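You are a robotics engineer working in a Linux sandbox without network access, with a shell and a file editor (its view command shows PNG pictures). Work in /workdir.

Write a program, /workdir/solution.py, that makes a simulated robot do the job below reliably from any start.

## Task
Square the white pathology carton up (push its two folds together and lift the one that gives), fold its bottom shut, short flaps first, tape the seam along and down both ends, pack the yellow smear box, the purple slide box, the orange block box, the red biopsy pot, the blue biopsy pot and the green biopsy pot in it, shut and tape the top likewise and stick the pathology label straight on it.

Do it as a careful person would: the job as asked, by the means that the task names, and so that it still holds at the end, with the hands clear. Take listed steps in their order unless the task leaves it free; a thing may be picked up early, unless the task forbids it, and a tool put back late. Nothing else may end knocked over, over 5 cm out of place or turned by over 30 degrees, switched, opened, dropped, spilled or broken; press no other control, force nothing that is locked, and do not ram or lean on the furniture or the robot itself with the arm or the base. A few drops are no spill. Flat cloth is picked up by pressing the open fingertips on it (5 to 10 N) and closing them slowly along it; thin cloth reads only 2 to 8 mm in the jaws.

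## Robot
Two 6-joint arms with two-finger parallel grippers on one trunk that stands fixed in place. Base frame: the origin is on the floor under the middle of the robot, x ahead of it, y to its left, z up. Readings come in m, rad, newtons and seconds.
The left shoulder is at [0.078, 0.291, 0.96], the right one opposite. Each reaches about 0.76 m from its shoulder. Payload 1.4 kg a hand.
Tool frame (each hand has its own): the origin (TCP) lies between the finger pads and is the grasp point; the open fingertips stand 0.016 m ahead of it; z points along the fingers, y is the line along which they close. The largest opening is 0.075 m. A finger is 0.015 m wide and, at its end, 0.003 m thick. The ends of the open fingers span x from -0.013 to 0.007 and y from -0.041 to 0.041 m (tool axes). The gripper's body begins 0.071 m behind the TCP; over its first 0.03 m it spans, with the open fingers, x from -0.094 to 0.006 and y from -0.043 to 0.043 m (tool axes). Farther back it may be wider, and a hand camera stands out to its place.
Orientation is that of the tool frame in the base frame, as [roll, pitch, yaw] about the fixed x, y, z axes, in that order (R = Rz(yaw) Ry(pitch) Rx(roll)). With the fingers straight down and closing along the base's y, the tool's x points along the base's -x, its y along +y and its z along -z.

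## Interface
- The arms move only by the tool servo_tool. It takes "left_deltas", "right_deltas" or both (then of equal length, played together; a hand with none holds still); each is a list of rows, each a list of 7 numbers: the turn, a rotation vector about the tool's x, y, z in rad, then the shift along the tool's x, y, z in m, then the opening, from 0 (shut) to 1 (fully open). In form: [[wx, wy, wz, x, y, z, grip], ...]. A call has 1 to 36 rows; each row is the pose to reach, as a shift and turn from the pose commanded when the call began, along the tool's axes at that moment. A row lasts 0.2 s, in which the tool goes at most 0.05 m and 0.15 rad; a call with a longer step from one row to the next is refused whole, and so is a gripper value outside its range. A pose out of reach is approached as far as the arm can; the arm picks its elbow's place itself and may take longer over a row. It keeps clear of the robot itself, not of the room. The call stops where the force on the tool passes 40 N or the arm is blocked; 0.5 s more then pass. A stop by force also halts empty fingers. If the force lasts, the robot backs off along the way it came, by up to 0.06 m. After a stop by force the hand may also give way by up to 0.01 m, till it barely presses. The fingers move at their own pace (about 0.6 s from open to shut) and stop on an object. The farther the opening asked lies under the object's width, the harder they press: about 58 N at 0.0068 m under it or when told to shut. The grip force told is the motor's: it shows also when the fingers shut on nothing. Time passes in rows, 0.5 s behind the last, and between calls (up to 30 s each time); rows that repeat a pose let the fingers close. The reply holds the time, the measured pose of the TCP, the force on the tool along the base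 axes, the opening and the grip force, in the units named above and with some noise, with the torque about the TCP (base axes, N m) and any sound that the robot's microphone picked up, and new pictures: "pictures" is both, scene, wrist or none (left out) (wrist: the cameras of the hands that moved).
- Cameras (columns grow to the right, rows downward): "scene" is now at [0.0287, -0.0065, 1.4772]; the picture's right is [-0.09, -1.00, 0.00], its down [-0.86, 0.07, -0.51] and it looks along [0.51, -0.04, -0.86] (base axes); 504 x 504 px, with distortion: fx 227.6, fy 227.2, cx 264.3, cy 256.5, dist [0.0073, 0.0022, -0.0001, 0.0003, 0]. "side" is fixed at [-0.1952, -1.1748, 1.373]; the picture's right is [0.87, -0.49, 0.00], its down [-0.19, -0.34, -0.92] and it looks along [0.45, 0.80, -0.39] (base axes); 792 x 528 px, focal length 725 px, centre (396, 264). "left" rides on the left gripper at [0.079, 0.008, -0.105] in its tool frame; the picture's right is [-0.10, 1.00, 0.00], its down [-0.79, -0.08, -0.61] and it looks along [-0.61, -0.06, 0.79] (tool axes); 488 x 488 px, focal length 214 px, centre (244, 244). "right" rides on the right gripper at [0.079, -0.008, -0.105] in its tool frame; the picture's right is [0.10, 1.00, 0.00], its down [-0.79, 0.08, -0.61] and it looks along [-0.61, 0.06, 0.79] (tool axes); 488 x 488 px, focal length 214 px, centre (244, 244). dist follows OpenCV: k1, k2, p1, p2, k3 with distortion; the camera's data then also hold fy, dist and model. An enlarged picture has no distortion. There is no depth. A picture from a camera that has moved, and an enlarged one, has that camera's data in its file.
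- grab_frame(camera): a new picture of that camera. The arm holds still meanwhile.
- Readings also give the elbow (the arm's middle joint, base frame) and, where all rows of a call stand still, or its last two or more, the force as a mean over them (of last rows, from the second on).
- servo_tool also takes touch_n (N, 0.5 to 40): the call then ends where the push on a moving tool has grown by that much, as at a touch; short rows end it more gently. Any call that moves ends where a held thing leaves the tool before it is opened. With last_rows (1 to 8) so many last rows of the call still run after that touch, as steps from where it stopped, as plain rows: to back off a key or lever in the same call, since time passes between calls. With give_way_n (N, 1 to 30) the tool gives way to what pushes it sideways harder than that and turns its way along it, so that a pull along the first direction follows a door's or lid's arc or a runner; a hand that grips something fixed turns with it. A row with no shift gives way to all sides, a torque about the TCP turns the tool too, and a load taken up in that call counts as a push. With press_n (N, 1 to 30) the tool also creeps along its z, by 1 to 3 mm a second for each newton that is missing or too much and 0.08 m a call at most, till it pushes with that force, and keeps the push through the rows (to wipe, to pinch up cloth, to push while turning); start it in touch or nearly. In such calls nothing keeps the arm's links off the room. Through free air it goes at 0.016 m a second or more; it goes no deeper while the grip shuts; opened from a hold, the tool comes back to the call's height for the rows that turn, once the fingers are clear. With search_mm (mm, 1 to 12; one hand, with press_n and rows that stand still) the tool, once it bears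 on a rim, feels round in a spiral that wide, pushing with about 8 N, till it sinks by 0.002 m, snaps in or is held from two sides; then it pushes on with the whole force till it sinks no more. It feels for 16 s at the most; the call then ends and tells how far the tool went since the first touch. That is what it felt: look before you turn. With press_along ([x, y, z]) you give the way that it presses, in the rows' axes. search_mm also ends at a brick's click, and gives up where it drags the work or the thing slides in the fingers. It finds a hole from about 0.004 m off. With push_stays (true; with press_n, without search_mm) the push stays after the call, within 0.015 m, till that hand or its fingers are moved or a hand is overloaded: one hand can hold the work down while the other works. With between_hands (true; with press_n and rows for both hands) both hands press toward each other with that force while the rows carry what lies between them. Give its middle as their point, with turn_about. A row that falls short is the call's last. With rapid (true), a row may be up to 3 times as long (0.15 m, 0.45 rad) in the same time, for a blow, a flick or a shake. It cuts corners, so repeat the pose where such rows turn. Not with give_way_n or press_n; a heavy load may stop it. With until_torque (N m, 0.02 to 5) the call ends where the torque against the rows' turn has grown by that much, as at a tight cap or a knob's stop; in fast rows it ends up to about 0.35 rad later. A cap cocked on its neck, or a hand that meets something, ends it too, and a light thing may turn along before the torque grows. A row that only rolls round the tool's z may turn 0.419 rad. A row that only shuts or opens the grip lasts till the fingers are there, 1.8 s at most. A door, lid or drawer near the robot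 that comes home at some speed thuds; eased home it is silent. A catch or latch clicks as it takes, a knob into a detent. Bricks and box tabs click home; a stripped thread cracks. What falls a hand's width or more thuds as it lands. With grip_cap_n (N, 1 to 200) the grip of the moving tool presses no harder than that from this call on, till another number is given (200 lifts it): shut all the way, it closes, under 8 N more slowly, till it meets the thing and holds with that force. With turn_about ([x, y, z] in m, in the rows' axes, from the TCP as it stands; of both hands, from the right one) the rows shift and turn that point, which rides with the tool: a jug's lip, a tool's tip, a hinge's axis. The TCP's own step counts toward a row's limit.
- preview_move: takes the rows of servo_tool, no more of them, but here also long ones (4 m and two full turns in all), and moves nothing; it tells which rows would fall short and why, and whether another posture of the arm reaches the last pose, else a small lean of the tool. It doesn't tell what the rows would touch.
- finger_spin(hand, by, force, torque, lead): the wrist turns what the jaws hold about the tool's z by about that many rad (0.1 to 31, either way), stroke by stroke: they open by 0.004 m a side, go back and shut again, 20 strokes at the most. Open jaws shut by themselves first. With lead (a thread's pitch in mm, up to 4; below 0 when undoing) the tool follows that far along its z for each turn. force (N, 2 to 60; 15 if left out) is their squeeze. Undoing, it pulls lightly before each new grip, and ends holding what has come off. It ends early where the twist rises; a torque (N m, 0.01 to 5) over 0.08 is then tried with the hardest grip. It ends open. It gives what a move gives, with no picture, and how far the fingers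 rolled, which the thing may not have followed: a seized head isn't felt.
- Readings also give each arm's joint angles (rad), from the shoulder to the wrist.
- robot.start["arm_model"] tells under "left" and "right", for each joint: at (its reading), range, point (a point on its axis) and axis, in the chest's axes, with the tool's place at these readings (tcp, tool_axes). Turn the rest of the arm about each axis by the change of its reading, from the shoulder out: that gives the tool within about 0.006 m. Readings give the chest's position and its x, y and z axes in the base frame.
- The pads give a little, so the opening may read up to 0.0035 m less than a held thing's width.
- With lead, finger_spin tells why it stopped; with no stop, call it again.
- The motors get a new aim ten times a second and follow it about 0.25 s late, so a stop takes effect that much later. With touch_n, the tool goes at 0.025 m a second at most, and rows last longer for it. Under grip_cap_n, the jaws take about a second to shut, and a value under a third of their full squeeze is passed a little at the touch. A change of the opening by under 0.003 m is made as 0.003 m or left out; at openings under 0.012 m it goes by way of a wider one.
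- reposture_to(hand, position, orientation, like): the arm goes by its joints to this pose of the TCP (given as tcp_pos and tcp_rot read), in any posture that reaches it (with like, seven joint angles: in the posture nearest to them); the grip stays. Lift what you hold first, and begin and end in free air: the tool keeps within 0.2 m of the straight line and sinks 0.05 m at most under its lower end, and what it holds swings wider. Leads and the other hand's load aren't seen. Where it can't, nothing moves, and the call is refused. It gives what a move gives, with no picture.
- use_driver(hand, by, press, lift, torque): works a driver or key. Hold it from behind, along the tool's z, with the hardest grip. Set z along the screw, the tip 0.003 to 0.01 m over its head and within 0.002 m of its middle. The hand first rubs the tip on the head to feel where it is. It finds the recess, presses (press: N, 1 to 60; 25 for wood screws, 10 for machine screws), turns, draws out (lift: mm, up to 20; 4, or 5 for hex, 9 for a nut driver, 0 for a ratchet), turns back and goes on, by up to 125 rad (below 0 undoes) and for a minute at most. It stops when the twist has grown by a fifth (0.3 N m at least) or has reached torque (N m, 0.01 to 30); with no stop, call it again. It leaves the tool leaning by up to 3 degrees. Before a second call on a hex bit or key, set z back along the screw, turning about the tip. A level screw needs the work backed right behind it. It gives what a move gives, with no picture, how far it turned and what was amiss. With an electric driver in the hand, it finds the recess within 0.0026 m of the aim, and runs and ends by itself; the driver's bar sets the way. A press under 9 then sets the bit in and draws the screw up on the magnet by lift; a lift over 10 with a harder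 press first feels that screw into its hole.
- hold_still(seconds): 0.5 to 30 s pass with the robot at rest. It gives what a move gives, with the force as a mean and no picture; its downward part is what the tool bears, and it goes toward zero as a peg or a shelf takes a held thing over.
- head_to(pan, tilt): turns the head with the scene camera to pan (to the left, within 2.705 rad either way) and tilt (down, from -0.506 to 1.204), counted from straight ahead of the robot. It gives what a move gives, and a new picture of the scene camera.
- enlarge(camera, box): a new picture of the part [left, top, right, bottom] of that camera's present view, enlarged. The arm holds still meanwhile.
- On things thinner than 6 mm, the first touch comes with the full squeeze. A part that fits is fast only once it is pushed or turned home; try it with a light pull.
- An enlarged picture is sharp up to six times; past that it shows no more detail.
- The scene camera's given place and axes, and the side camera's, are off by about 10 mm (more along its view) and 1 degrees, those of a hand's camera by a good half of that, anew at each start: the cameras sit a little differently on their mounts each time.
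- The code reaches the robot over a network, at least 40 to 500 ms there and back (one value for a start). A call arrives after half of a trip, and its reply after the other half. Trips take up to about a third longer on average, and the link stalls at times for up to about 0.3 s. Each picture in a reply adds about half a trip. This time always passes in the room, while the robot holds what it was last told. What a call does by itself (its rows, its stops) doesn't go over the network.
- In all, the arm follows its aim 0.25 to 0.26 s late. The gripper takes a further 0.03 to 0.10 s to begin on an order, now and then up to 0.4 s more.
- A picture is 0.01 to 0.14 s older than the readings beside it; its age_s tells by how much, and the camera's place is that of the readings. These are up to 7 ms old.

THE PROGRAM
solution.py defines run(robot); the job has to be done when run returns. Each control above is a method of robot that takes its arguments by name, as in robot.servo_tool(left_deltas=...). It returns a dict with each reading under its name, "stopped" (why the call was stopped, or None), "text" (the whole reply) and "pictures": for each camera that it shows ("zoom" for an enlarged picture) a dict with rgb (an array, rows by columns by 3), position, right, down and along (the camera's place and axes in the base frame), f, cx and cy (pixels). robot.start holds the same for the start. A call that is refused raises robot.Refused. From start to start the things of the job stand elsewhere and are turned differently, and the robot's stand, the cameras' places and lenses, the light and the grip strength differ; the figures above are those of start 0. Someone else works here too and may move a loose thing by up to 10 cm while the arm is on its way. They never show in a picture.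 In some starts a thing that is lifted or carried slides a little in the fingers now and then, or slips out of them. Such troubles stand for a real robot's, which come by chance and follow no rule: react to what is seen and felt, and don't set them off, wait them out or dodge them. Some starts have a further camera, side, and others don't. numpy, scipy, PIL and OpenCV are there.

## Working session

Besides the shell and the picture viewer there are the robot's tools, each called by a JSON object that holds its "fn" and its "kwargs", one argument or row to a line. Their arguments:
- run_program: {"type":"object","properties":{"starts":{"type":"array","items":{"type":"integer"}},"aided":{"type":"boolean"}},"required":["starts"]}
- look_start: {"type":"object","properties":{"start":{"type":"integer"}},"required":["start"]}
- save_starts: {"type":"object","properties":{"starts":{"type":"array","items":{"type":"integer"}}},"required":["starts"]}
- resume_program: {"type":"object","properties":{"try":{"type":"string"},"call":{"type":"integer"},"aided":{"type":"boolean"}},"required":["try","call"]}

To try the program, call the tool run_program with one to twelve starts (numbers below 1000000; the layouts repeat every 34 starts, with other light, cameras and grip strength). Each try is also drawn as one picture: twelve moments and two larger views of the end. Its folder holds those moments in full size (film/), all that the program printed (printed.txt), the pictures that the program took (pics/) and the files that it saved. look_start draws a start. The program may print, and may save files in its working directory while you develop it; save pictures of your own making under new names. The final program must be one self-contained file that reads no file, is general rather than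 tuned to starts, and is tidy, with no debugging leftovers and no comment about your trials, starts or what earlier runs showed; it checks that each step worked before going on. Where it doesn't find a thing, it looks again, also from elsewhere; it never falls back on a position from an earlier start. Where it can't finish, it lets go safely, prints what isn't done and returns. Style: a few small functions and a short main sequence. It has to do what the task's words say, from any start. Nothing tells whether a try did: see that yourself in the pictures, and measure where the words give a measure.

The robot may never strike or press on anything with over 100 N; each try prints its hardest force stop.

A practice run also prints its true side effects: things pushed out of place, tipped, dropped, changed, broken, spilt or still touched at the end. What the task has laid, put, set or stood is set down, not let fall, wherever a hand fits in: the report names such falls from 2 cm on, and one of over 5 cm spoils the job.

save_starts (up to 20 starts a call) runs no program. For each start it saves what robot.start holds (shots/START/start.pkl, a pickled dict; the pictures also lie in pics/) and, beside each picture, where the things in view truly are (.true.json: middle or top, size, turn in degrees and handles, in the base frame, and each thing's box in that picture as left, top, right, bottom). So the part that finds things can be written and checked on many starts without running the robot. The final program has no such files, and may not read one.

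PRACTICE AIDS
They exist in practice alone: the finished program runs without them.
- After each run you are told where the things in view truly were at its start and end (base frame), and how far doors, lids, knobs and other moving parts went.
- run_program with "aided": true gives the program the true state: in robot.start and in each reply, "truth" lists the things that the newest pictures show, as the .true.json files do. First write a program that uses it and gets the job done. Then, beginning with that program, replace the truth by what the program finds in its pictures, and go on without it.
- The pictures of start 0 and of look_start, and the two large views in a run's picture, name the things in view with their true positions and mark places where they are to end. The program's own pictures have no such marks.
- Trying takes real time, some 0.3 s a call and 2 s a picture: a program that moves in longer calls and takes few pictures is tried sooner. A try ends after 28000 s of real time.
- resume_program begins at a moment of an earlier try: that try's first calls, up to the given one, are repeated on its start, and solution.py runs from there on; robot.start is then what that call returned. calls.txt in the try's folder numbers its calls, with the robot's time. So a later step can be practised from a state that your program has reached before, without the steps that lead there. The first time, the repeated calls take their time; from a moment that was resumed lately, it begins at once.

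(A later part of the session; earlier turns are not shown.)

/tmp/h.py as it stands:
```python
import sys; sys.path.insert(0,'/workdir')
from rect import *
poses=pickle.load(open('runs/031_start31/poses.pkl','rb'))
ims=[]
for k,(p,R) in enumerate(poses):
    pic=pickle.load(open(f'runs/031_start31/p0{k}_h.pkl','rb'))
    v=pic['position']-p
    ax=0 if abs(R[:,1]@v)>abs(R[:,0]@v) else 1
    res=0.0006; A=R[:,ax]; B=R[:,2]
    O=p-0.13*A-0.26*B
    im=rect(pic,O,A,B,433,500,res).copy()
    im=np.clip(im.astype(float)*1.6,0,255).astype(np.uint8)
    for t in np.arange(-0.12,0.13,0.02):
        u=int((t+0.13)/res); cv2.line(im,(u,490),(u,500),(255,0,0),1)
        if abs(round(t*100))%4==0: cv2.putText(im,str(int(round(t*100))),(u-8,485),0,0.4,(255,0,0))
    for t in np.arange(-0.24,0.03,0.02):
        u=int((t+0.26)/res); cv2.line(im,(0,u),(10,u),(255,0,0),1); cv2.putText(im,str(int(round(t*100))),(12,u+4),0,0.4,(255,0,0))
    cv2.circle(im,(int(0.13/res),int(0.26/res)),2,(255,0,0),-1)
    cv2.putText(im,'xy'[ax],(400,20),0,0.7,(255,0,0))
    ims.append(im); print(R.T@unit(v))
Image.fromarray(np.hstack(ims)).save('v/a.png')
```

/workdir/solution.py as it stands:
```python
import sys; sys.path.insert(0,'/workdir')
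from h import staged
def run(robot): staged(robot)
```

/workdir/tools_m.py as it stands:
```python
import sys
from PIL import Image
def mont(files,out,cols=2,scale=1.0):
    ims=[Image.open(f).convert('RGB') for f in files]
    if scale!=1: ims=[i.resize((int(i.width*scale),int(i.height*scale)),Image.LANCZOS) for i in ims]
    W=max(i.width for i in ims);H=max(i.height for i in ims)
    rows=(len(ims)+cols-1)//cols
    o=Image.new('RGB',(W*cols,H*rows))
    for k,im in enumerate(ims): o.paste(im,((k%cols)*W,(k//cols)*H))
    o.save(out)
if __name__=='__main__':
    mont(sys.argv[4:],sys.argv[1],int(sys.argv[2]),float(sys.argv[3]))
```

```bash
cd /workdir && cat src/y_steps.py src/z_main.py src/final.py; cat h.py; cat go.sh merge.sh build.sh
```

```text
# ---------------------------------------------------------------- the job

def survey(bot, scene):
    bot.park()
    scene.calibrate()
    scene.survey()
    for h in HANDS:
        scene.calibrate_hand(h)


def withdraw(bot, scene):
    """Stop pressing, let go and bring the hands clear."""
    bot.move({h: [(arm.at, None, None, NO_PUSH)] for h, arm in bot.arm.items()})
    for h, arm in bot.arm.items():
        if arm.weight:
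            raise Trouble('a thing is still in the hand')
        if arm.at[2] < 1.0 and abs(arm.at[1]) < 0.5:
            bot.go(h, grip=max(arm.grip, 0.3), rest=3, grip_cap_n=200)
            bot.go(h, arm.goal - 0.04 * arm.R[:, 2] + 0.02 * Z, speed=0.08)
    bot.park()


def persist(bot, scene, step, tries=3):
    for bot.tries in range(tries):
        try:
            return step(bot, scene)
        except Trouble as trouble:
            dev('retry', trouble)
            if bot.tries == tries - 1:
                raise
            withdraw(bot, scene)


def once(step, tries=1):
    return lambda bot, scene: persist(bot, scene, step, tries)


STEPS = [('survey', survey), ('square', once(square_up, 6)),
         ('stand', lambda bot, scene: stand_up(bot, scene, UPTURNED)),
         ('shorts', once(fold_short_flaps, 3)), ('gunturn', turn_gun),
         ('longs', once(fold_long_flaps, 3)), ('tape', tape), ('tipover', tip_over),
         ('stand2', lambda bot, scene: stand_up(bot, scene, UPRIGHT)),
         ('pack', pack), ('shorts2', once(fold_short_flaps, 3)),
         ('longs2', once(fold_long_flaps, 3)), ('tape2', tape), ('gunback', return_gun),
         ('turn', turn_box), ('peel', take_label), ('stick', stick_label), ('rub', rub_label)]


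# ---------------------------------------------------------------- the job

def survey(bot, scene):
    bot.park()
    scene.calibrate()
    scene.survey()
    for h in HANDS:
        scene.calibrate_hand(h)


def shut_and_tape(bot, scene):
    shift_box(bot, scene, TAPING)
    fold_long_flaps(bot, scene)
    tape(bot, scene)


JOB = [('finding the things', [survey]),
       ('squaring the carton up', [square_up, lambda bot, scene: stand_up(bot, scene, UPTURNED)]),
       ('shutting and taping the bottom', [fold_short_flaps, turn_gun, shut_and_tape]),
       ('packing', [tip_over, lambda bot, scene: stand_up(bot, scene, UPRIGHT), pack]),
       ('shutting and taping the top', [fold_short_flaps, shut_and_tape, return_gun]),
       ('labelling', [turn_box, take_label, stick_label, rub_label])]


def run(robot):
    bot = Bot(robot)
    scene = Scene(bot)
    for k, (_, steps) in enumerate(JOB):
        try:
            for step in steps:
                step(bot, scene)
        except (Trouble, robot.Refused) as trouble:
            print(f'Stopped: {trouble}. Not done:', ', '.join(name for name, _ in JOB[k:]))
            return
"""dev harness"""
import os, sys, pickle, json, time, traceback
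from PIL import Image
import main as m
from main import *
np.set_printoptions(precision=3, suppress=True, linewidth=200)
def ii(v): return '[' + ' '.join(str(int(round(x))) for x in np.ravel(v)) + ']'
def short(n): return n.replace('white pathology carton', 'C')
def conf(): return json.load(open('/workdir/conf.json'))
G = {}
import builtins
def print(*a, loud=False, **k):
    if 'bot' in G and not G['bot'].fake or G.get('live'):
        with open('log.txt', 'a') as f: builtins.print(*a, file=f, **k)
        if not loud: return
    builtins.print(*a, **k)
def talks(stage): t = conf()['talk']; return stage in t or 'all' in t
def line(up=2):
    f = sys._getframe(up)
    while f.f_code.co_name in ('call', 'go', 'both', 'track', 'move', 'travel', 'approach', 'park', 'play', '<listcomp>', 'settle'): f = f.f_back
    return f'{f.f_code.co_name[:8]}:{f.f_lineno}'
class DevBot(Bot):
    def __init__(self, robot):
        self.n = 0; self.T = {'pathology label': {}, 'C left wall': {}}; self.fresh = []; self.stage = ''; self.worst = {}; self.pn = 0
        Bot.__init__(self, robot); self.upd(robot.start); self.side = robot.start['pictures'].get('side')
    @property
    def fake(self): return isinstance(self.robot, Fake)
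    def upd(self, r):
        if r.get('pictures') and r.get('truth') is not None:
            self.fresh = [short(t['name']) for t in r['truth']]
            for t in r['truth']: self.T[short(t['name'])] = t
    def call(self, name, **kw):
        if not hasattr(self, 'real'): self.real = {h: a.reading for h, a in self.arm.items()}; self.J = []
        before = {h: a.q for h, a in self.arm.items()}; reply = Bot.call(self, name, **kw); self.n += 1; self.upd(reply)
        if name == 'servo_tool' and not self.fake:
            for h, a in self.arm.items():
                rows = []
                if h + '_deltas' in kw:
                    p, R = self.real[h]; q = a.q
                    for d in kw[h + '_deltas'][::-1]: q = a.told.near(p + R @ d[3:6], R @ turn(d[:3]), q, 6)[0]; rows.insert(0, q)
                    d = kw[h + '_deltas'][-1]; self.real[h] = p + R @ d[3:6], R @ turn(d[:3])
                if reply['stopped']: self.real[h] = a.reading
                if rows: self.J.append(dict(n=self.n, h=h, stage=self.stage, line=line(), rows=np.array(rows), q=a.q, q0=before[h], wanted=a.wanted, bend=a.bend, way=a.way, push=a.push, weight=a.weight, centre=a.centre, w=np.r_[reply[h + '_force'], reply[h + '_ft_torque']], t=reply['time'], stop=reply['stopped']))
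        odd = [l for l in reply.get('text', '').split('\n') if l and not l.startswith(('time', 'left_', 'right_', 'chest', 'head', 'left joints', 'right joints', 'heard', 'stops so far'))]
        if odd and name not in ('enlarge', 'grab_frame', 'head_to'): print('   NOTE', self.n, self.stage, str(odd)[:200], loud=True)
        if name == 'servo_tool' and not self.fake:
            with open('trace.txt', 'a') as f:
                builtins.print(self.n, self.stage, line(), *[h[0] + ii(a.at * 1000) + 'e' + ii((a.at - a.goal) * 1000) + 'F' + ii(a.push) + f'w{a.width * 1000:.0f} q' + ii(a.q * 100) + ii((a.q - a.wanted) * 100) for h, a in self.arm.items() if h + '_deltas' in kw], self.sounds(), file=f)
        if self.heard('thud') or self.heard('crack'): print('   SOUND', self.n, self.stage, self.sounds(), loud=True)
        return reply
    def move(self, paths, **kw):
        ok = Bot.move(self, paths, **kw)
        if self.fake:
            for h in paths:
                but = [k for k in self.things if k in ('carton', 'table', *G.get('skip', ()))] + (list(GUN) if line().startswith(('take_gun', 'lay_gun')) else list(ITEMS) if line().startswith('take_ite') else ['feeder'] if line().startswith('take_lab') else [])
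                g = float(self.clearance(h, self.arm[h].wanted, but=but)); s = self.arm[h].chain.slack(self.arm[h].wanted)
                if os.environ.get('GAPS'): print(line(), h[0], round(g, 3), round(s, 2), end=' | ')
                for key, val in ((h[0] + 'gap', g), (h[0] + 'slack', s)):
                    if val < self.worst.get(key, (9,))[0]: self.worst[key] = (round(float(val), 3), line())
        return ok
    def route(self, h, goal, grip, but):
        if os.environ.get('NOROUTE'): return goal[None]
        a = self.arm[h]; w = Bot.route(self, h, goal, grip, but); extra = np.linalg.norm(np.diff(np.vstack([a.wanted, w]), axis=0), axis=1).sum() - np.linalg.norm(goal - a.wanted)
        if extra > max(0.8, self.worst.get('detour', (0,))[0]): self.worst['detour'] = (round(float(extra), 1), line())
        return w
    def sounds(self): return ' '.join(l[7:] for l in self.last['text'].split('\n') if l.startswith('heard'))
    def angles(self):
        T = self.T; return ' '.join(f"{''.join(w[0] for w in k.split()[1:])}={T[k]['now']:.0f}" for k in sorted(self.fresh) if 'now' in T[k] and k.startswith('C '))
    def save(self, name, rgb, **data):
        Image.fromarray(rgb).save(f'p{self.pn:03d}_{name}.png')
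        if data: pickle.dump(dict(data, truth={k: self.T[k] for k in self.fresh}, q={h: (a.q, a.width) for h, a in self.arm.items()}, stage=self.stage), open(f'p{self.pn:03d}_{name}.pkl', 'wb'))
        self.pn += 1
def peek(name, P, size=0.5, cam='side'):
    bot, scene = G['bot'], G['scene']; P = np.array(P, float)
    if cam in HANDS: pic = bot.call('grab_frame', camera=cam)['pictures'][cam]
    elif cam == 'side' and bot.side:
        v = View(bot.side, np.zeros(6)); u, w = v.project(P); H, W = v.rgb.shape[:2]; h = min(size / 2 / v.pixel_size(P), W / 2 - 1); hv = h * H / W
        u = np.clip(u, h, W - h); w = np.clip(w, hv, H - hv); pic = bot.call('enlarge', camera=cam, box=[int(u - h), int(w - hv), int(u + h), int(w + hv)])['pictures']['zoom']
    else: pic = scene.look(P, size).picture
    bot.save(name, pic['rgb'], pic=pic, mount=scene.mounts, gains=scene.gains, box=scene.box)
def draw(view, out, col=(255, 0, 255)):
    img = np.ascontiguousarray(view.rgb.clip(0, 255).astype(np.uint8)); i, s, n = view.marks(*out)
    for u, v in view.project(between(out[0], i, s)): cv2.circle(img, (int(u + .5), int(v + .5)), 1, col, -1)
    return img
def dev(tag, *x):
    bot, scene = G['bot'], G['scene']; talk = talks(bot.stage)
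    if tag == 'miss':
        if x[1] / 0.03 * 57.3 > max(3, bot.worst.get('dev', (0,))[0]): bot.worst['dev'] = (round(x[1] / 0.03 * 57.3), x[0][0] + line(3))
        return
    if tag == 'more':
        more = round(np.degrees(np.arccos(-x[1][2][2, 2])) * np.sign(-x[1][2][2, 0]) - BERTHS[x[0]][2])
        if abs(more) > 10: bot.worst['more ' + x[0][:3]] = (more, '')
        return
    if tag == 'rest' and (talk or bot.fake): bot.worst['rest'] = (ii(x[0] * [100, 100, 1]), round(float(x[1]), 3))
    if tag == 'say' and str(x[0]) == 'bend' and x[1] > 48 and bot.fake: bot.worst['bend'] = (x[1], '')
    if tag == 'say' and str(x[0]) == 'steep' and x[1] < 55 and bot.fake: bot.worst['bend'] = (x[1], 'steep')
    if tag == 'way' and bot.fake:
        if x[0] < 7 or x[2][2] != 48 or x[2][0] != x[2][1]: bot.worst[f'more way{len(bot.worst)}'] = (x[0], x[1][0] + ii(x[2]))
        return
    if tag == 'retry':
        tb = [t for t in traceback.extract_tb(x[0].__traceback__) if t.name not in ('staged', '<lambda>', 'go', 'both', 'move', 'travel', 'reach', 'route', '<listcomp>', 'persist', 'play')]
        if bot.fake: raise x[0]
        print('   RETRY', bot.n, bot.stage, ' '.join(f'{t.name[:8]}:{t.lineno}' for t in tb), str(x[0])[:60], loud=True); return
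    if bot.fake: return
    if tag == 'way': print('   way', *x); return
    if tag == 'gape':
        scene.look(scene.box.top, 0.5); t = bot.T.get('C left wall', {})
        print(f"   a{x[0]:.0f} F{x[1]:.0f} slip{x[2] * 1000:.0f} z{x[3][2] * 1000:.0f} ={t.get('now', -1):.0f}", end=''); return
    if tag == 'fit':
        name, view, wire, values, seen, found = x; share = found.sum() / (seen.sum() + 1e-9)
        if name != 'carton': bot.save('fit_' + name.split()[0], draw(view, wire(values)), pic=view.picture, blind=view.blind, mount=scene.mounts, gains=scene.gains, values=values, box=scene.box, flaps=getattr(scene, 'flaps', None))
        if name != 'carton' and (talk and name != 'carton2' or share < 0.7): print('   fit', bot.pn - 1, name[:8], f'{share:.2f}/{seen.sum():.0f}', ii(values * (np.r_[1000, 1000, np.ones(len(values) - 2)] if name not in ('held', 'close') else 1000 if name == 'held' else [1000, 1000, 1, 1000])), bot.angles() if name == 'carton2' else '')
        return
    if tag == 'hand':
        h, shots, shift, values, share = x; print(f'[{h[0]} {share:.2f}', ii(shift * 1000), ii(np.degrees(values) * 10), end='] ')
        if talk: bot.save('hand', np.vstack([np.hstack([draw(v, flat_wire(np.r_[scene.box.values, 0]))[:330] for v, q in shots[k:k + 4]]) for k in (0, 4)]))
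        return
    if not talk or tag == 'rest': return
    if tag == 'roll': print(ii(x[0] @ scene.box.axes * 1000) + bot.sounds()[:4], end=''); return
    if tag == 'say': print('  ', *[v if isinstance(v, str) else np.round(v, 3) for v in x]); return
    snd = bot.sounds(); offs = [h[0] + ii((a.at - a.goal) * 1000) for h, a in bot.arm.items() if a.push.any() or a.weight or a.error() > 0.004]
    if tag == 'items':
        print('  ', *[k.split()[0] + ii((np.array(bot.T[k]['centre']) - scene.box.top) @ scene.box.axes * 1000 + [0, 0, 96]) + f"t{bot.T[k].get('tilt', 0):.0f}" for k in ITEMS if k in bot.fresh and k not in bot.things]); return
    if tag == 'roller':
        a = bot.arm['right']; peek(tag, a.at + 0.08 * Z, 0.42, 'scene'); g = bot.T.get('red tape gun')
        if 'red tape gun' in bot.fresh:
            H, C = np.array(g['handles'][0]), np.array(g['centre']); mid, lie = G['hold']; R = a.rot @ lie; H0 = a.pos + a.rot @ mid; dH, dC = H - H0, C - H0 - R @ [0.0937, 0.016, 0]
            print('   true-model H, C, roller', *[ii(d @ scene.box.axes * 1000) for d in (dH, dC, dH + (dC - dH) * 2.5)])
        return
    if tag == 'peek': peek(*x); print('  ', bot.pn - 1, x[0], *offs[:1], end=''); return
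    else: peek(tag, scene.box.top, 0.55)
    t = bot.T.get('C', {}); print('  ', bot.pn - 1, tag, *[np.round(v, 3) for v in x], snd, bot.angles(), *((t['centre'], t['yaw'], t['tilt']) if 'C' in bot.fresh else ()), *offs)
m.dev = dev
class DevScene(Scene):
    def sight_gun(self, *a): G['hold'] = Scene.sight_gun(self, *a); return G['hold']
    def view(self, picture, *a):
        v = Scene.view(self, picture, *a); v.picture = picture; return v
class FakeScene(Scene):
    def calibrate(self): pass
    def calibrate_hand(self, h):
        for p, R in self.lookouts(h, self.box): self.bot.travel(h, p, R, 1)
        self.bot.park()
    def survey(self):
        D = pickle.load(open(f'/workdir/fake/{self.layout}.pkl', 'rb')); self.free, self.inside = D['free'], D['inside']
        self.expect_box(D['box']); self.home = self.expect_gun(D['gun']); self.expect_label(D['label'])
        for k, p in D['items'].items(): self.expect_item(k, p)
    def find_flat(self): return self.box
    def find_box(self, *a): return self.box
    def close_up(self, h, wire, pose): return pose
    def find_gun(self, hand=None): return self.gun
    def sight_gun(self, place, axes): lie = axes.T @ turn([0, 0.06, 0]); return -place * lie[:, 0], lie
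    def find_label(self): return self.label
    def sight_label(self, *a): return np.zeros(3), np.zeros(3)
    def find_stuck_label(self): return self.box.moved(-0.034, 0, 0.0025, 90)
    def find_item(self, name, hand=None): return self.items[name]
class Fake:
    def __init__(self, start): self.start = start; self.bot = None
    def __getattr__(self, name):
        def f(**kw):
            r = dict(self.bot.last, stopped=None, truth=None, text='', pictures={})
            if name == 'servo_tool':
                for h in HANDS:
                    st = np.diff(np.vstack([np.zeros(7), kw.get(h + '_deltas', [[0] * 7])]), axis=0)
                    if np.linalg.norm(st[:, 3:6], axis=1).max() > 0.15 or np.linalg.norm(st[:, :3], axis=1).max() > 0.45: print('STEP too long', h, self.bot.stage)
            for h, a in self.bot.arm.items():
                p, R = a.told.pose(a.wanted); r[h + '_tcp_pos'] = p; r[h + '_tcp_rot'] = Rotation.from_matrix(R).as_euler('xyz'); r[h + '_joint angles'] = np.insert(a.wanted, 2, 0); r[h + '_gripper_width'] = 0.075 * a.grip
            return r
        return f
def staged(robot, layout=None, quiet=False):
    C = conf(); steps = list(m.STEPS); names = [n for n, f in steps]; fake = isinstance(robot, Fake); log = []
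    if C.get('only'): steps = [(n, getattr(m, n, None) or dict(steps)[n]) for n in C['only']]
    if C['from'] and not quiet:
        run, stage = C['from'].split(); bot, scene = pickle.load(open(f'/workdir/{run}/ck_{stage}.pkl', 'rb')); bot.robot = robot; bot.pn = 0
        if not C.get('only'): steps = steps[names.index(stage) + 1:]
        if fake: scene.__class__ = FakeScene
    else:
        bot = DevBot(robot); scene = (FakeScene if fake else DevScene)(bot); scene.layout = layout
    if fake: robot.bot = bot
    else: G['live'] = True
    G.update(bot=bot, scene=scene)
    if fake: m.Arm.holds = lambda *a: True; bot.dry = True
    for name, f in steps:
        bot.stage = name; bot.worst = {}; t = time.time()
        try: f(bot, scene)
        except Trouble as e:
            tb = [x for x in traceback.extract_tb(e.__traceback__) if x.name not in ('staged', '<lambda>', 'go', 'both', 'move', 'travel', 'reach', 'route', '<listcomp>')]
            msg = f"FAIL {name} {' '.join(f'{x.name[:8]}:{x.lineno}' for x in tb)} {e}"
            if quiet: return log + [msg]
            print(msg, 'call', bot.n, loud=True)
            if not fake: pickle.dump(bot.J, open('joints.pkl', 'wb'))
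            break
        if not fake: pickle.dump(bot.J, open('joints.pkl', 'wb')); bot.robot = None; pickle.dump((bot, scene), open(f'ck_{name}.pkl', 'wb')); bot.robot = robot
        if quiet: log += [f'{name} {k}={v[0]}@{v[1]}' for k, v in bot.worst.items() if k in ('bend', 'dev') or k.startswith('more') or k == 'detour' and v[0] > 2.5 or k == 'rest' and v[1] < 0.015 or k[1:] == 'gap' and v[0] < float(os.environ.get('G', -0.003)) or k[1:] == 'slack' and v[0] < float(os.environ.get('S', 0.01))]
        elif fake: print('==', name, *[f'{k}={v[0]}@{v[1]}' for k, v in bot.worst.items()], f'{time.time() - t:.1f}s')
        else: print(f'\n== {name} {bot.n}')
        if name == C['until']: break
    return log
def dry(n, quiet=True):
    import h
    return h.staged(h.Fake(pickle.load(open(f'/workdir/shots/{n}/start.pkl', 'rb'))), n, quiet)
if __name__ == '__main__':
    if sys.argv[1:] == ['all']:
        with multiprocessing.Pool(os.cpu_count()) as pool:
            for n, log in enumerate(pool.map(dry, range(34))):
                if log: print(n, *[l.replace("'", '') for l in log], sep=' | ')
    else: dry(int(sys.argv[1]) if len(sys.argv) > 1 else 31, False)
#!/bin/bash
# go.sh "runs/N stage"|"" until "talk,stages" [start|all]: build, configure the dev stub, dry run; ONLY=a,b picks the steps
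cd /workdir; ./build.sh; export OMP_NUM_THREADS=1 OPENBLAS_NUM_THREADS=1
printf "import sys; sys.path.insert(0,'/workdir')\nfrom h import staged\ndef run(robot): staged(robot)\n" > solution.py
python - "$1" "$2" "$3" "$ONLY" <<'Q'
import sys,json; json.dump({'from':sys.argv[1],'until':sys.argv[2],'talk':sys.argv[3].split(','),'only':[s for s in sys.argv[4].split(',') if s]},open('/workdir/conf.json','w'))
Q
[ "$4" = none ] || python h.py $4 2>&1 | tail -${TAIL:-36} | cut -c1-${CUT:-220}
#!/bin/bash
# writes the self-contained solution.py from src/
cd /workdir; cat src/[a-y]_*.py src/final.py | grep -v -E '^\s*dev\(' > solution.py; python -m pyflakes solution.py 2>/dev/null; python -c "import solution"; wc -l solution.py
#!/bin/bash
cat /workdir/src/[a-z]_*.py > /workdir/main.py
```

```bash
cd /workdir && NOROUTE=1 CUT=300 TAIL=40 G=-0.008 S=0 ./go.sh "" rub "all" all
```

```text
5 | gunturn rest=[30 -39 69]@0.013 | shorts2 rgap=-0.009@plough:1292
19 | peel bend=64@
20 | stand dev=5@rstand_up:1265 | peel bend=56@
21 | pack more yel=13@
23 | stand dev=10@rstand_up:1265 | longs more way0=7@l[1 -1 48] | stand2 dev=3@rstand_up:1265 | pack dev=8@lput_item:1752
26 | stand dev=6@rstand_up:1258
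29 | stand dev=4@rstand_up:1265
31 | pack more ora=-20@
32 | gunturn rest=[26 -10 -59]@0.009
33 | gunturn rest=[35 -39 58]@0.012 | pack more pur=-26@ | peel bend=72@
```

```bash
cd /workdir && for s in 28 23 12 2; do echo "=== $s"; tail -n 14 runs/107_start$s/log.txt | cut -c1-330; ls runs/107_start$s | grep png | tail -n 6 | tr '\n' ' '; done
```

```text
=== 28
   67 84  bbf=35 bw=93 fbf=81 lbf=90 ltf=1 lw=87 rbf=89 [0.452, -0.09, 0.869] -40.0 90 l[1 0 7] r[-5 3 -3]
   RETRY 422 longs fold_lon:1394 the long flaps do not stay down
   way 7 left [1, 1, 48]

== longs 446
   76 held  bbf=89 bw=92 fbf=90 lbf=90 ltf=1 lw=88 rbf=90 [0.461, -0.088, 0.866] -36.0 90 l[-1 6 -8] r[-6 6 -3]
   fit 78 tape gun 0.83/150 [364 -365 62] 
   fit 79 close 0.99/156 [358 -373 61 -1] 
   fit 80 held 0.81/178 [-5 -1 -5 -2 8 3] 
   true-model H, C, roller [3 -11 -6] [3 -10 -5] [3 -10 -4]
[1 8 -27][-1 11 15]rip[-2 12 5]rip[2 13 12][2 13 6]rip[-13 58 11][-6 11 9]rip[5 -9 9][5 -15 9]rip[-1 4 9]rip[-2 -5 10]rip   82 beside  bbf=90 bw=92 fbf=90 lbf=90 lw=88 rbf=90 [0.46, -0.089, 0.866] -36.0 90 l[1 -1 -1] r[2 -4 0]
[-2 8 11]rip[-1 3 13][0 0 15]rip[0 5 16]rip[0 -4 14][-4 -3 11]rip   steep 62
[15 3 25]   [-0.6   -1.436 -2.565] [0.    0.098 0.025]
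[14 9 26][-5 -15 23]rip[-10 -78 31]FAIL tape tape:1651 roll_alo:1601 the roller lost the carton call 522
p077_fit_carton2.png p078_fit_tape.png p079_fit_close.png p080_fit_held.png p081_roller.png p082_beside.png === 23
   fit 42 tape gun 0.83/142 [503 -406 7] 
   fit 43 close 0.84/97 [513 -396 5 -7] 

== gunturn 299
   way 7 left [1, -1, 48]
   50 84  bbf=82 bw=89 fbf=-2 lbf=89 ltf=1 lw=91 rbf=89 [0.504, -0.081, 0.867] -36.0 90 l[1 -1 0] r[5 -1 7]
   53 84  bbf=46 bw=92 fbf=80 lbf=89 ltf=1 lw=88 rbf=89 [0.504, -0.085, 0.867] -36.0 90 l[5 0 2] r[9 -2 -14]

== longs 363
   57 held  bbf=90 bw=92 fbf=90 lbf=90 ltf=1 lw=88 rbf=90 [0.502, -0.083, 0.866] -36.0 90 l[-5 0 -12] r[8 -1 -13]
   fit 59 tape gun 0.80/148 [440 -413 63] 
   fit 60 close 0.97/147 [437 -409 62 -14] 
   fit 61 held 0.39/171 [-1 1 14 -21 -118 5] 
FAIL tape tape:1620 sight_gu:135 sight_gu:995 the tape gun is not in the hand call 398
p056_fit_carton2.png p057_held.png p058_fit_carton2.png p059_fit_tape.png p060_fit_close.png p061_fit_held.png === 12
   131 ploughed  btf=1 ftf=-1 lbf=90 ltf=45 lw=89 rtf=87 rw=89 [0.363, 0.006, 0.792] 102.0 90 l[0 4 -1] r[2 1 3]
   134 overfolded  bbf=90 bw=91 lbf=90 ltf=130 lw=89 rtf=130 rw=89 [0.363, 0.006, 0.792] 102.0 90 l[-2 2 0] r[1 -5 -1]

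== shorts2 776
   way 7 left [1, 1, 48]
   142 84  bbf=90 btf=69 bw=91 ftf=-15 ltf=88 rtf=88 rw=89 [0.47, -0.094, 0.792] 140.0 82 l[5 -16 30] r[1 -1 -11]
   145 84  btf=39 bw=91 fbf=90 ftf=49 ltf=87 rtf=86 rw=89 [0.522, -0.084, 0.853] 149.0 113 l[47 11 64] r[-3 3 -5]
   RETRY 839 longs2 fold_lon:1394 the long flaps do not stay down
   way 7 left [1, 1, 48]
   153 84  btf=39 bw=91 fbf=90 ftf=49 ltf=87 rtf=86 rw=89 [0.529, -0.077, 0.854] 152.0 114 l[46 12 64] r[0 2 -4]
   RETRY 879 longs2 fold_lon:1394 the long flaps do not stay down
   158 84  btf=40 bw=91 fbf=90 ftf=48 ltf=87 rtf=86 rw=89 [0.534, -0.074, 0.851] 150.0 114 l[48 13 63]
   RETRY 904 longs2 fold_lon:1394 the long flaps do not stay down
FAIL longs2 persist:1858 fold_lon:1394 the long flaps do not stay down call 904
p154_fit_carton2.png p155_fit_carton2.png p156_fit_carton2.png p157_fit_carton2.png p158_84.png p159_fit_carton2.png === 2

== tape 602
   fit 100 carton2 0.63/395 [516 -28 57 1 62 83 86 90] 
   fit 101 carton2 0.66/98 [517 -25 57 -1 65 84 83 86] bbf=90 fbf=90 lbf=90 ltf=0 lw=90 rbf=90 rw=90
   102 squeezed  fbf=90 ftf=1 lbf=90 lw=90 rbf=90 rtf=-0 rw=90 [0.474, -0.091, 0.866] -34.0 90 l[4 -6 15] r[-5 -1 -19]
   103 hanging  bbf=90 bw=90 fbf=90 lbf=90 lw=90 rbf=90 rw=90 [0.426, -0.049, 0.866] -54.0 90 l[6 -25 20] r[-7 26 -3]
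   104 tipped  bbf=90 bw=90 fbf=90 lbf=90 lw=90 rbf=90 rw=90 [0.462, -0.037, 0.866] -51.0 90 l[4 -29 42] r[-11 39 42]

== tipover 627
   fit 105 carton2 0.23/298 [516 -30 15 22 6 12 9 -3] 
   fit 106 carton2 0.55/388 [520 -81 47 -6 83 76 67 64] 
   fit 107 carton2 0.57/381 [520 -81 47 -6 83 78 82 64] 
   fit 108 carton2 0.60/391 [522 -83 47 -7 83 78 66 65] 
FAIL stand2 stand_up:1240 approach:1098 find_box:948 locate:908 the carton is not seen call 641
p103_hanging.png p104_tipped.png p105_fit_carton2.png p106_fit_carton2.png p107_fit_carton2.png p108_fit_carton2.png 
```

```bash
cd /workdir && python tools_m.py v/a.png 3 0.8 runs/107_start12/p134*.png runs/107_start12/p142*.png runs/107_start12/p145*.png runs/107_start2/p102*.png runs/107_start2/p103*.png runs/107_start2/p104*.png runs/107_start23/p061*.png runs/107_start23/p060*.png runs/107_start28/p082*.png; ls runs/107_start28/film | head -20
```

```text
00_0s.png
01_55s.png
02_248s.png
03_299s.png
04_383s.png
05_467s.png
06_542s.png
07_648s.png
08_659s.png
09_682s.png
10_731s.png
11_786s.png
```

View /workdir/v/a.png

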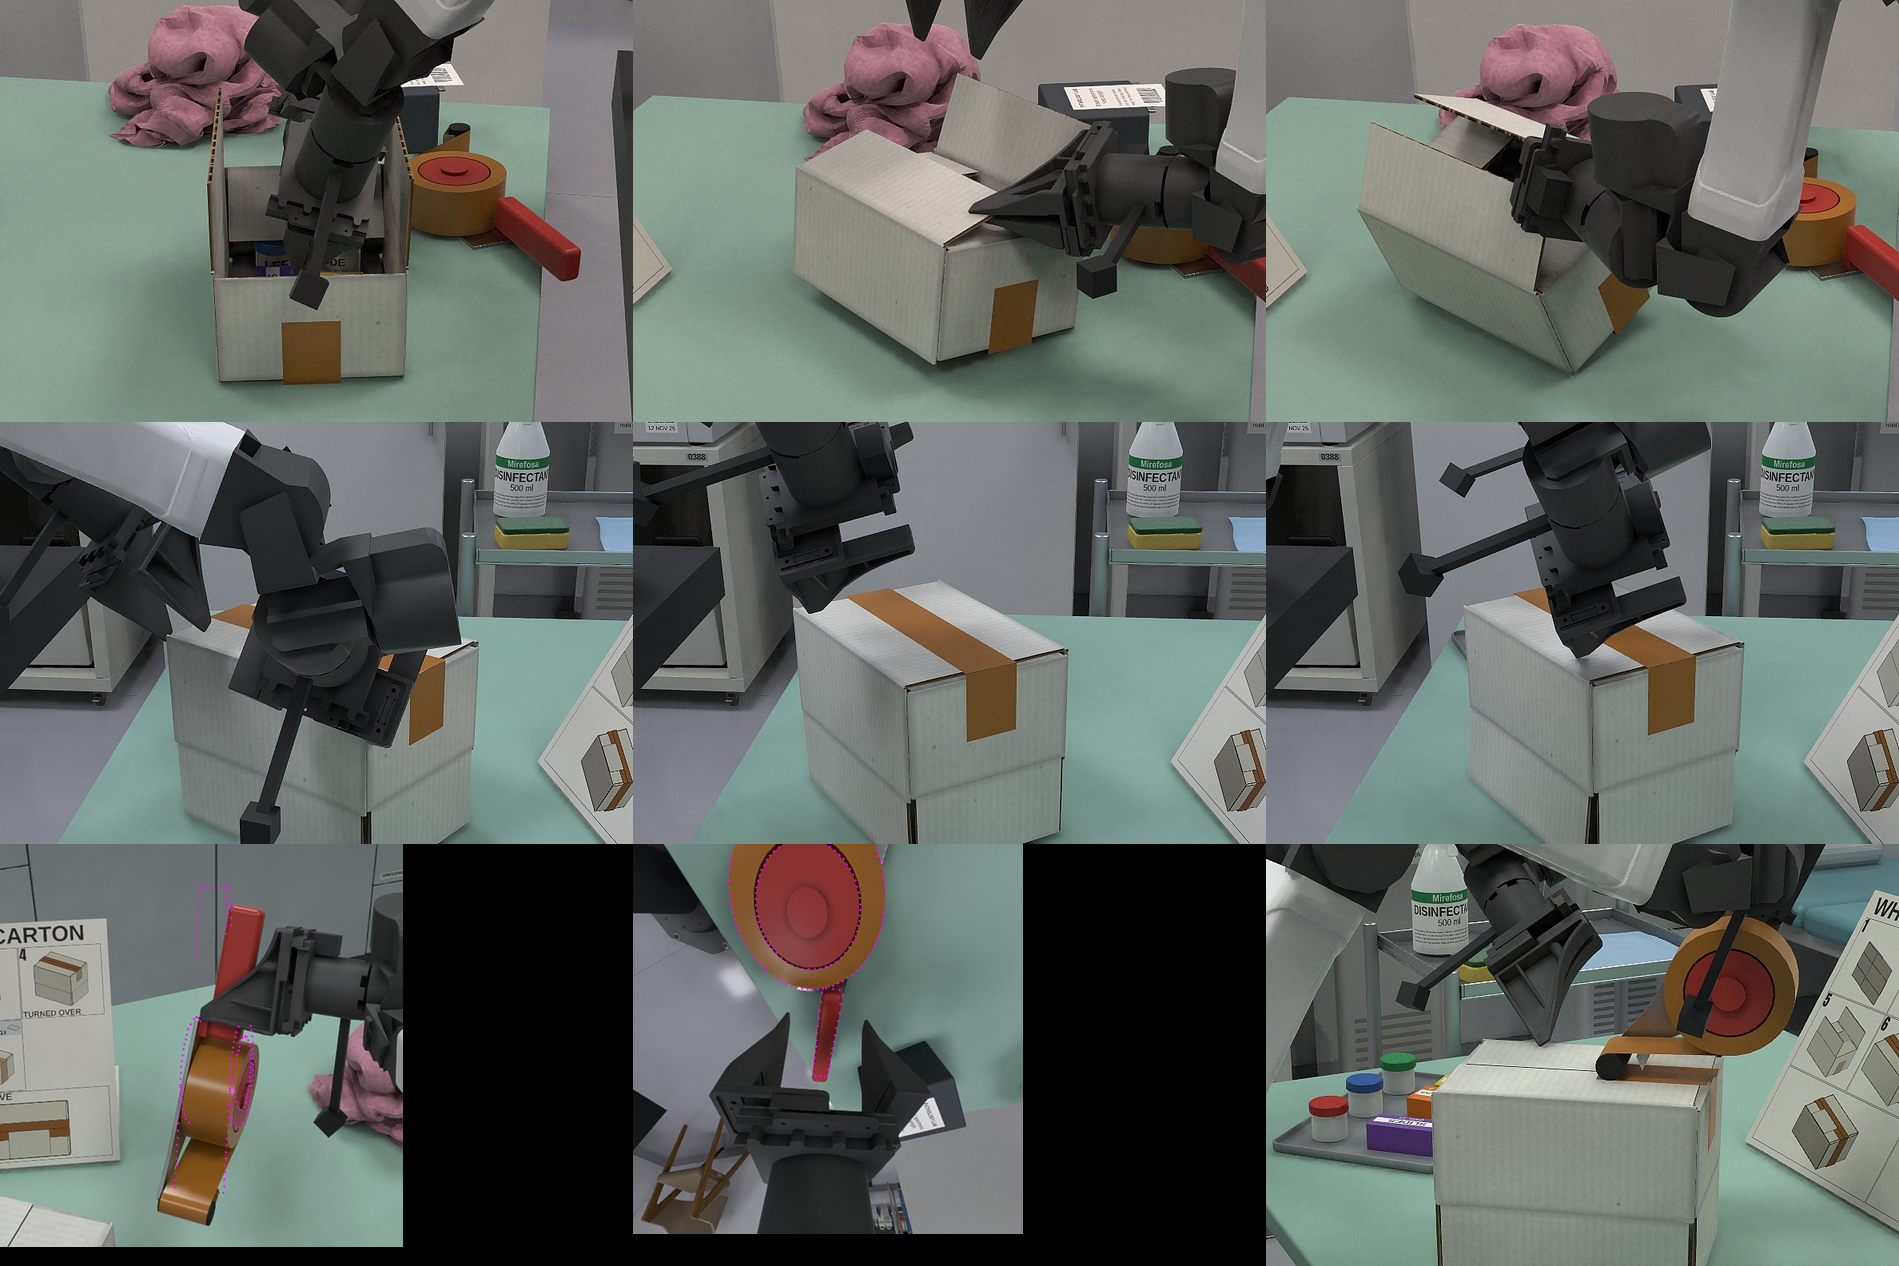

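```bash
cd /workdir && grep -E "^(8[0-3][0-9]) " runs/107_start12/trace.txt | cut -c1-200; echo; grep -E "^(6[0-2][0-9]) " runs/107_start2/trace.txt | cut -c1-260; tail -n 12 runs/107_start28/trace.txt | cut -c1-200
```

```text
800 longs2 pinch:1318 l[444 126 912]e[0 -1 -3]F[0 0 0]w38 q[30 4 243 -36 124 -15][0 1 0 0 0 0] 
801 longs2 pinch:1318 l[444 127 914]e[0 0 0]F[0 0 0]w38 q[30 3 243 -37 125 -15][0 0 0 -1 0 0] 
802 longs2 pinch:1319 l[485 96 891]e[-1 1 4]F[0 0 0]w38 q[36 27 228 -46 130 -13][0 -2 1 0 1 0] 
803 longs2 pinch:1320 l[487 95 893]e[1 1 6]F[0 0 0]w3 q[36 27 228 -47 131 -12][0 -2 0 0 1 0] 
804 longs2 fold_lon:1372 r[516 -86 951]e[14 -58 8]F[0 0 0]w74 q[39 52 130 78 135 -30][-11 -4 2 4 1 2] 
805 longs2 fold_lon:1372 r[500 -24 948]e[-1 4 6]F[0 0 0]w74 q[50 55 128 73 133 -34][1 -1 0 -1 -1 -1] 
806 longs2 fold_lon:1373 r[500 -23 881]e[-1 5 4]F[0 0 0]w74 q[50 60 147 50 133 -34][1 0 0 0 -1 -1] 
807 longs2 fold_lon:1374 r[504 -32 878]e[3 -4 0]F[0 0 0]w74 q[49 60 148 49 134 -33][-1 0 1 -1 1 0] 
808 longs2 fold_lon:1374 r[501 -28 879]e[0 0 1]F[0 0 0]w74 q[50 60 147 51 134 -32][0 0 0 1 0 1] 
809 longs2 fold_lon:1375 r[498 -24 833]e[-3 4 8]F[0 0 0]w74 q[50 66 157 34 133 -32][0 -2 -1 2 -1 1] 
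810 longs2 fold_lon:1376 l[467 70 880]e[0 1 5]F[0 0 -4]w3 q[71 41 239 -83 195 -67][0 -1 0 0 1 2] 
811 longs2 fold_lon:1378 r[521 -104 959]e[1 -2 -13]F[0 0 0]w74 q[32 54 122 88 125 -47][0 3 0 -1 0 1] 
812 longs2 fold_lon:1379 l[464 43 877]e[5 -16 30]F[0 0 -6]w3 q[86 77 232 -137 221 -129][1 -3 -2 -9 -1 10] 
813 longs2 fold_lon:1379 l[464 43 877]e[5 -16 30]F[0 0 -6]w3 q[86 77 232 -137 221 -129][1 -3 -2 -9 -1 9] 
815 longs2 fold_lon:1381 l[470 66 881]e[3 -3 6]F[0 0 0]w3 q[71 42 238 -85 194 -69][0 0 0 -3 0 0] 
816 longs2 let_go:1326 l[467 68 876]e[0 -1 1]F[0 0 0]w30 q[71 42 238 -83 193 -69][0 0 0 0 0 0] 
817 longs2 let_go:1327 l[415 84 899]e[2 -2 4]F[0 0 0]w30 q[79 20 258 -80 202 -66][0 0 0 -2 1 -1] 
818 longs2 fold_lon:1368 r[282 -568 979]e[28 8 -6]F[0 0 0]w74 q[-88 20 152 117 158 0][8 4 -2 -2 -1 -3] 
819 longs2 fold_lon:1368 r[254 -576 980]e[0 1 -5]F[0 0 0]w74 q[-95 18 154 119 160 3][1 2 0 0 1 1] 
822 longs2 pinch:1318 l[356 5 914]e[0 3 -1]F[0 0 0]w38 q[85 1 245 -38 174 7][0 0 0 1 1 -3] 
825 longs2 pinch:1318 l[357 4 914]e[0 2 0]F[0 0 0]w38 q[85 1 246 -38 173 6][0 0 0 0 1 -3] 
826 longs2 pinch:1318 l[356 2 915]e[0 0 0]F[0 0 0]w38 q[84 1 245 -38 172 13][0 0 0 0 0 3] 
827 longs2 pinch:1318 l[356 1 915]e[-1 -1 0]F[0 0 0]w38 q[85 1 245 -38 172 10][0 0 0 0 0 0] 
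828 longs2 pinch:1319 l[398 -31 890]e[0 0 2]F[0 0 0]w38 q[81 27 229 -49 169 8][0 -1 0 0 0 0] 
829 longs2 pinch:1320 l[401 -33 893]e[2 -2 6]F[0 0 0]w3 q[81 27 228 -49 169 8][0 -1 -1 0 0 -1] 
830 longs2 fold_lon:1376 l[421 -7 881]e[3 -1 7]F[0 0 -4]w3 q[47 43 233 -78 106 63][0 -1 0 0 1 -3] 
831 longs2 fold_lon:1379 l[472 15 911]e[47 11 64]F[0 0 -6]w4 q[30 75 222 -136 85 127][-3 -6 -4 -17 8 -9] 
832 longs2 fold_lon:1379 l[473 15 911]e[47 11 64]F[0 0 -6]w4 q[30 75 222 -136 86 127][-3 -6 -4 -17 8 -9] 
834 longs2 fold_lon:1381 l[425 -9 883]e[7 -3 8]F[0 0 0]w3 q[47 45 232 -82 106 65][0 1 -1 -5 1 -1] 
835 longs2 let_go:1326 l[422 -8 878]e[4 -2 4]F[0 0 0]w30 q[47 45 232 -80 106 65][0 0 -1 -2 1 -1] 
836 longs2 let_go:1327 l[391 40 899]e[3 -2 4]F[0 0 0]w30 q[37 24 251 -74 96 62][0 0 0 -3 1 1] 
837 longs2 fold_lon:1391 l[250 574 982]e[-4 -2 -4]F[0 0 0]w30 q[-98 18 154 120 154 1][-1 0 2 0 -1 -1] 

600 tape lay_gun:1536 r[374 -351 804]e[2 0 0]F[0 0 0]w22 q[-31 37 212 69 155 181][0 0 0 -1 0 0] 
601 tape lay_gun:1537 r[373 -350 773]e[1 0 1]F[0 0 0]w22 q[-31 45 216 56 156 181][0 -1 0 0 0 0] 
602 tape lay_gun:1539 r[375 -355 829]e[3 -4 0]F[0 0 0]w60 q[-31 31 208 79 158 181][0 0 -1 -1 3 0] 
603 tipover clasp:1431 r[246 -572 995]e[-4 -2 -5]F[0 0 0]w60 q[-97 18 154 122 160 -1][1 1 1 -1 4 1] 
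606 tipover clasp:1434 l[361 -21 910]e[-4 -2 -5]F[0 0 0]w75 q[103 60 131 108 234 178][0 1 -1 2 -3 0] 
607 tipover clasp:1434 r[559 -270 920]e[-26 -107 5]F[0 0 0]w75 q[-16 77 101 126 70 -94][-15 -15 14 2 20 22] 
608 tipover clasp:1434 r[577 -161 915]e[-8 2 0]F[0 0 0]w75 q[0 92 88 128 51 -116][1 -1 0 3 1 0] 
611 tipover clasp:1434 l[363 -20 908]e[-3 -3 -7]F[0 0 0]w75 q[103 60 132 107 234 177][0 2 -1 1 -3 -1] 
612 tipover clasp:1434 r[585 -160 918]e[0 0 3]F[0 0 0]w75 q[0 92 87 124 51 -115][0 -1 0 0 0 1] 
613 tipover clasp:1434 l[368 -14 909]e[2 2 -6]F[0 0 0]w75 q[103 60 133 106 238 179][0 2 0 0 2 1] r[588 -161 918]e[3 -1 3]F[0 0 0]w75 q[0 92 87 123 51 -115][0 -1 0 -1 0 0] 
614 tipover clasp:1434 l[366 -16 915]e[0 1 0]F[0 0 0]w75 q[103 58 134 105 237 177][0 0 0 0 1 -1] r[584 -159 911]e[-1 1 -4]F[0 0 0]w75 q[0 94 86 126 51 -117][0 1 -1 2 0 -1] 
615 tipover clasp:1434 l[367 -17 917]e[1 -1 2]F[0 0 0]w75 q[103 58 133 105 236 178][0 0 0 0 0 0] r[584 -161 911]e[-1 -2 -4]F[0 0 0]w75 q[0 94 86 125 50 -116][0 1 -1 1 0 0] 
616 tipover clasp:1436 l[379 -7 902]e[0 2 0]F[0 0 0]w75 q[99 57 140 97 235 173][0 -1 1 0 -1 0] r[588 -144 901]e[0 1 -1]F[0 0 0]w75 q[3 93 91 115 50 -110][0 1 -1 1 -1 -1] 
617 tipover clasp:1437 l[378 -10 903]e[0 -1 1]F[0 0 0]w75 q[99 57 139 96 235 173][0 0 0 0 0 0] r[589 -144 901]e[0 0 -1]F[0 0 0]w75 q[3 93 91 114 51 -110][0 1 -1 1 0 0] 
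618 tipover clasp:1437 l[382 -9 906]e[3 0 4]F[0 0 0]w75 q[99 57 139 96 236 172][0 -1 0 0 0 -1] 
619 tipover clasp:1438 l[393 -20 917]e[4 -6 15]F[4 -3 0]w75 q[98 59 132 96 236 172][0 -3 -1 -2 0 0] r[574 -140 883]e[-5 -1 -19]F[-4 3 0]w75 q[4 90 103 108 52 -107][0 4 0 2 1 0] 
621 tipover tip_over:1458 l[403 77 985]e[6 -25 20]F[1 -5 0]w75 q[42 14 168 72 115 58][2 -2 0 -8 -8 2] r[421 -97 962]e[-7 26 -3]F[-1 5 0]w75 q[31 40 139 105 96 17][3 3 0 -2 -8 2] 
623 tipover tip_over:1460 l[511 88 919]e[4 -29 42]F[1 -5 0]w75 q[29 55 139 64 107 47][2 -6 -2 -3 -10 3] r[528 -68 919]e[-11 39 42]F[-1 5 0]w74 q[27 84 89 105 89 14][3 -5 -2 0 -14 4] 
625 tipover unclasp:1444 l[503 144 926]e[0 -3 -1]F[0 0 0]w75 q[27 37 160 56 128 38][0 1 0 0 -2 0] r[539 -127 920]e[-4 10 -7]F[0 0 0]w75 q[23 50 147 57 110 6][2 2 -1 1 -1 1] 
626 tipover tip_over:1464 l[223 596 972]e[0 -2 -14]F[0 0 0]w75 q[-96 17 159 116 156 0][-1 1 4 -3 -2 0] 
627 tipover tip_over:1464 r[224 -596 981]e[0 1 -4]F[0 0 0]w75 q[-97 18 154 123 156 -2][1 1 1 0 1 1] 
511 tape roll_alo:1597 r[476 -5 946]e[0 0 2]F[0 0 -8]w22 q[37 7 196 -52 97 2][0 0 0 0 0 0] rip
512 tape roll_alo:1597 r[455 9 947]e[-4 3 1]F[0 0 -8]w22 q[58 -7 208 -51 117 -23][0 0 0 1 0 1] rip
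513 tape roll_alo:1597 r[446 16 945]e[3 -2 -1]F[0 0 -8]w22 q[79 -11 218 -56 139 -48][0 1 0 0 1 -1] 
514 tape roll_alo:1597 r[429 24 942]e[0 -5 -4]F[0 0 -8]w22 q[96 -11 225 -63 156 -64][0 0 1 1 0 0] rip
515 tape tape:1644 r[403 52 945]e[3 2 9]F[0 0 0]w22 q[115 -3 223 -66 174 -78][0 -1 1 -2 -1 -2] 
516 tape tape:1645 r[407 64 937]e[6 15 27]F[0 0 0]w22 q[127 14 225 -84 185 -105][1 -1 -2 -5 -1 -4] 
517 tape tape:1645 r[408 63 934]e[6 14 24]F[-1 -1 -3]w22 q[127 15 225 -85 185 -105][1 -1 -1 -6 -1 -4] 
518 tape tape:1645 r[408 63 934]e[6 14 25]F[-1 -1 -3]w22 q[127 15 225 -86 185 -105][1 -1 -1 -6 -1 -4] 
519 tape tape:1649 l[503 51 918]e[-2 -1 -2]F[-3 2 -18]w0 q[23 72 133 60 62 -7][0 0 1 -1 1 3] 
520 tape roll_alo:1597 r[408 62 936]e[7 13 26]F[2 -1 -2]w22 q[127 15 226 -86 186 -106][1 -1 -1 -6 0 -4] 
521 tape roll_alo:1597 r[416 32 933]e[16 -18 23]F[5 -4 -2]w22 q[125 15 226 -82 193 -108][-2 -1 -1 -3 6 -7] rip
522 tape roll_alo:1597 r[464 -9 931]e[44 -45 31]F[5 -4 -2]w22 q[111 15 232 -90 183 -113][-9 -1 1 -5 3 -11] 
```

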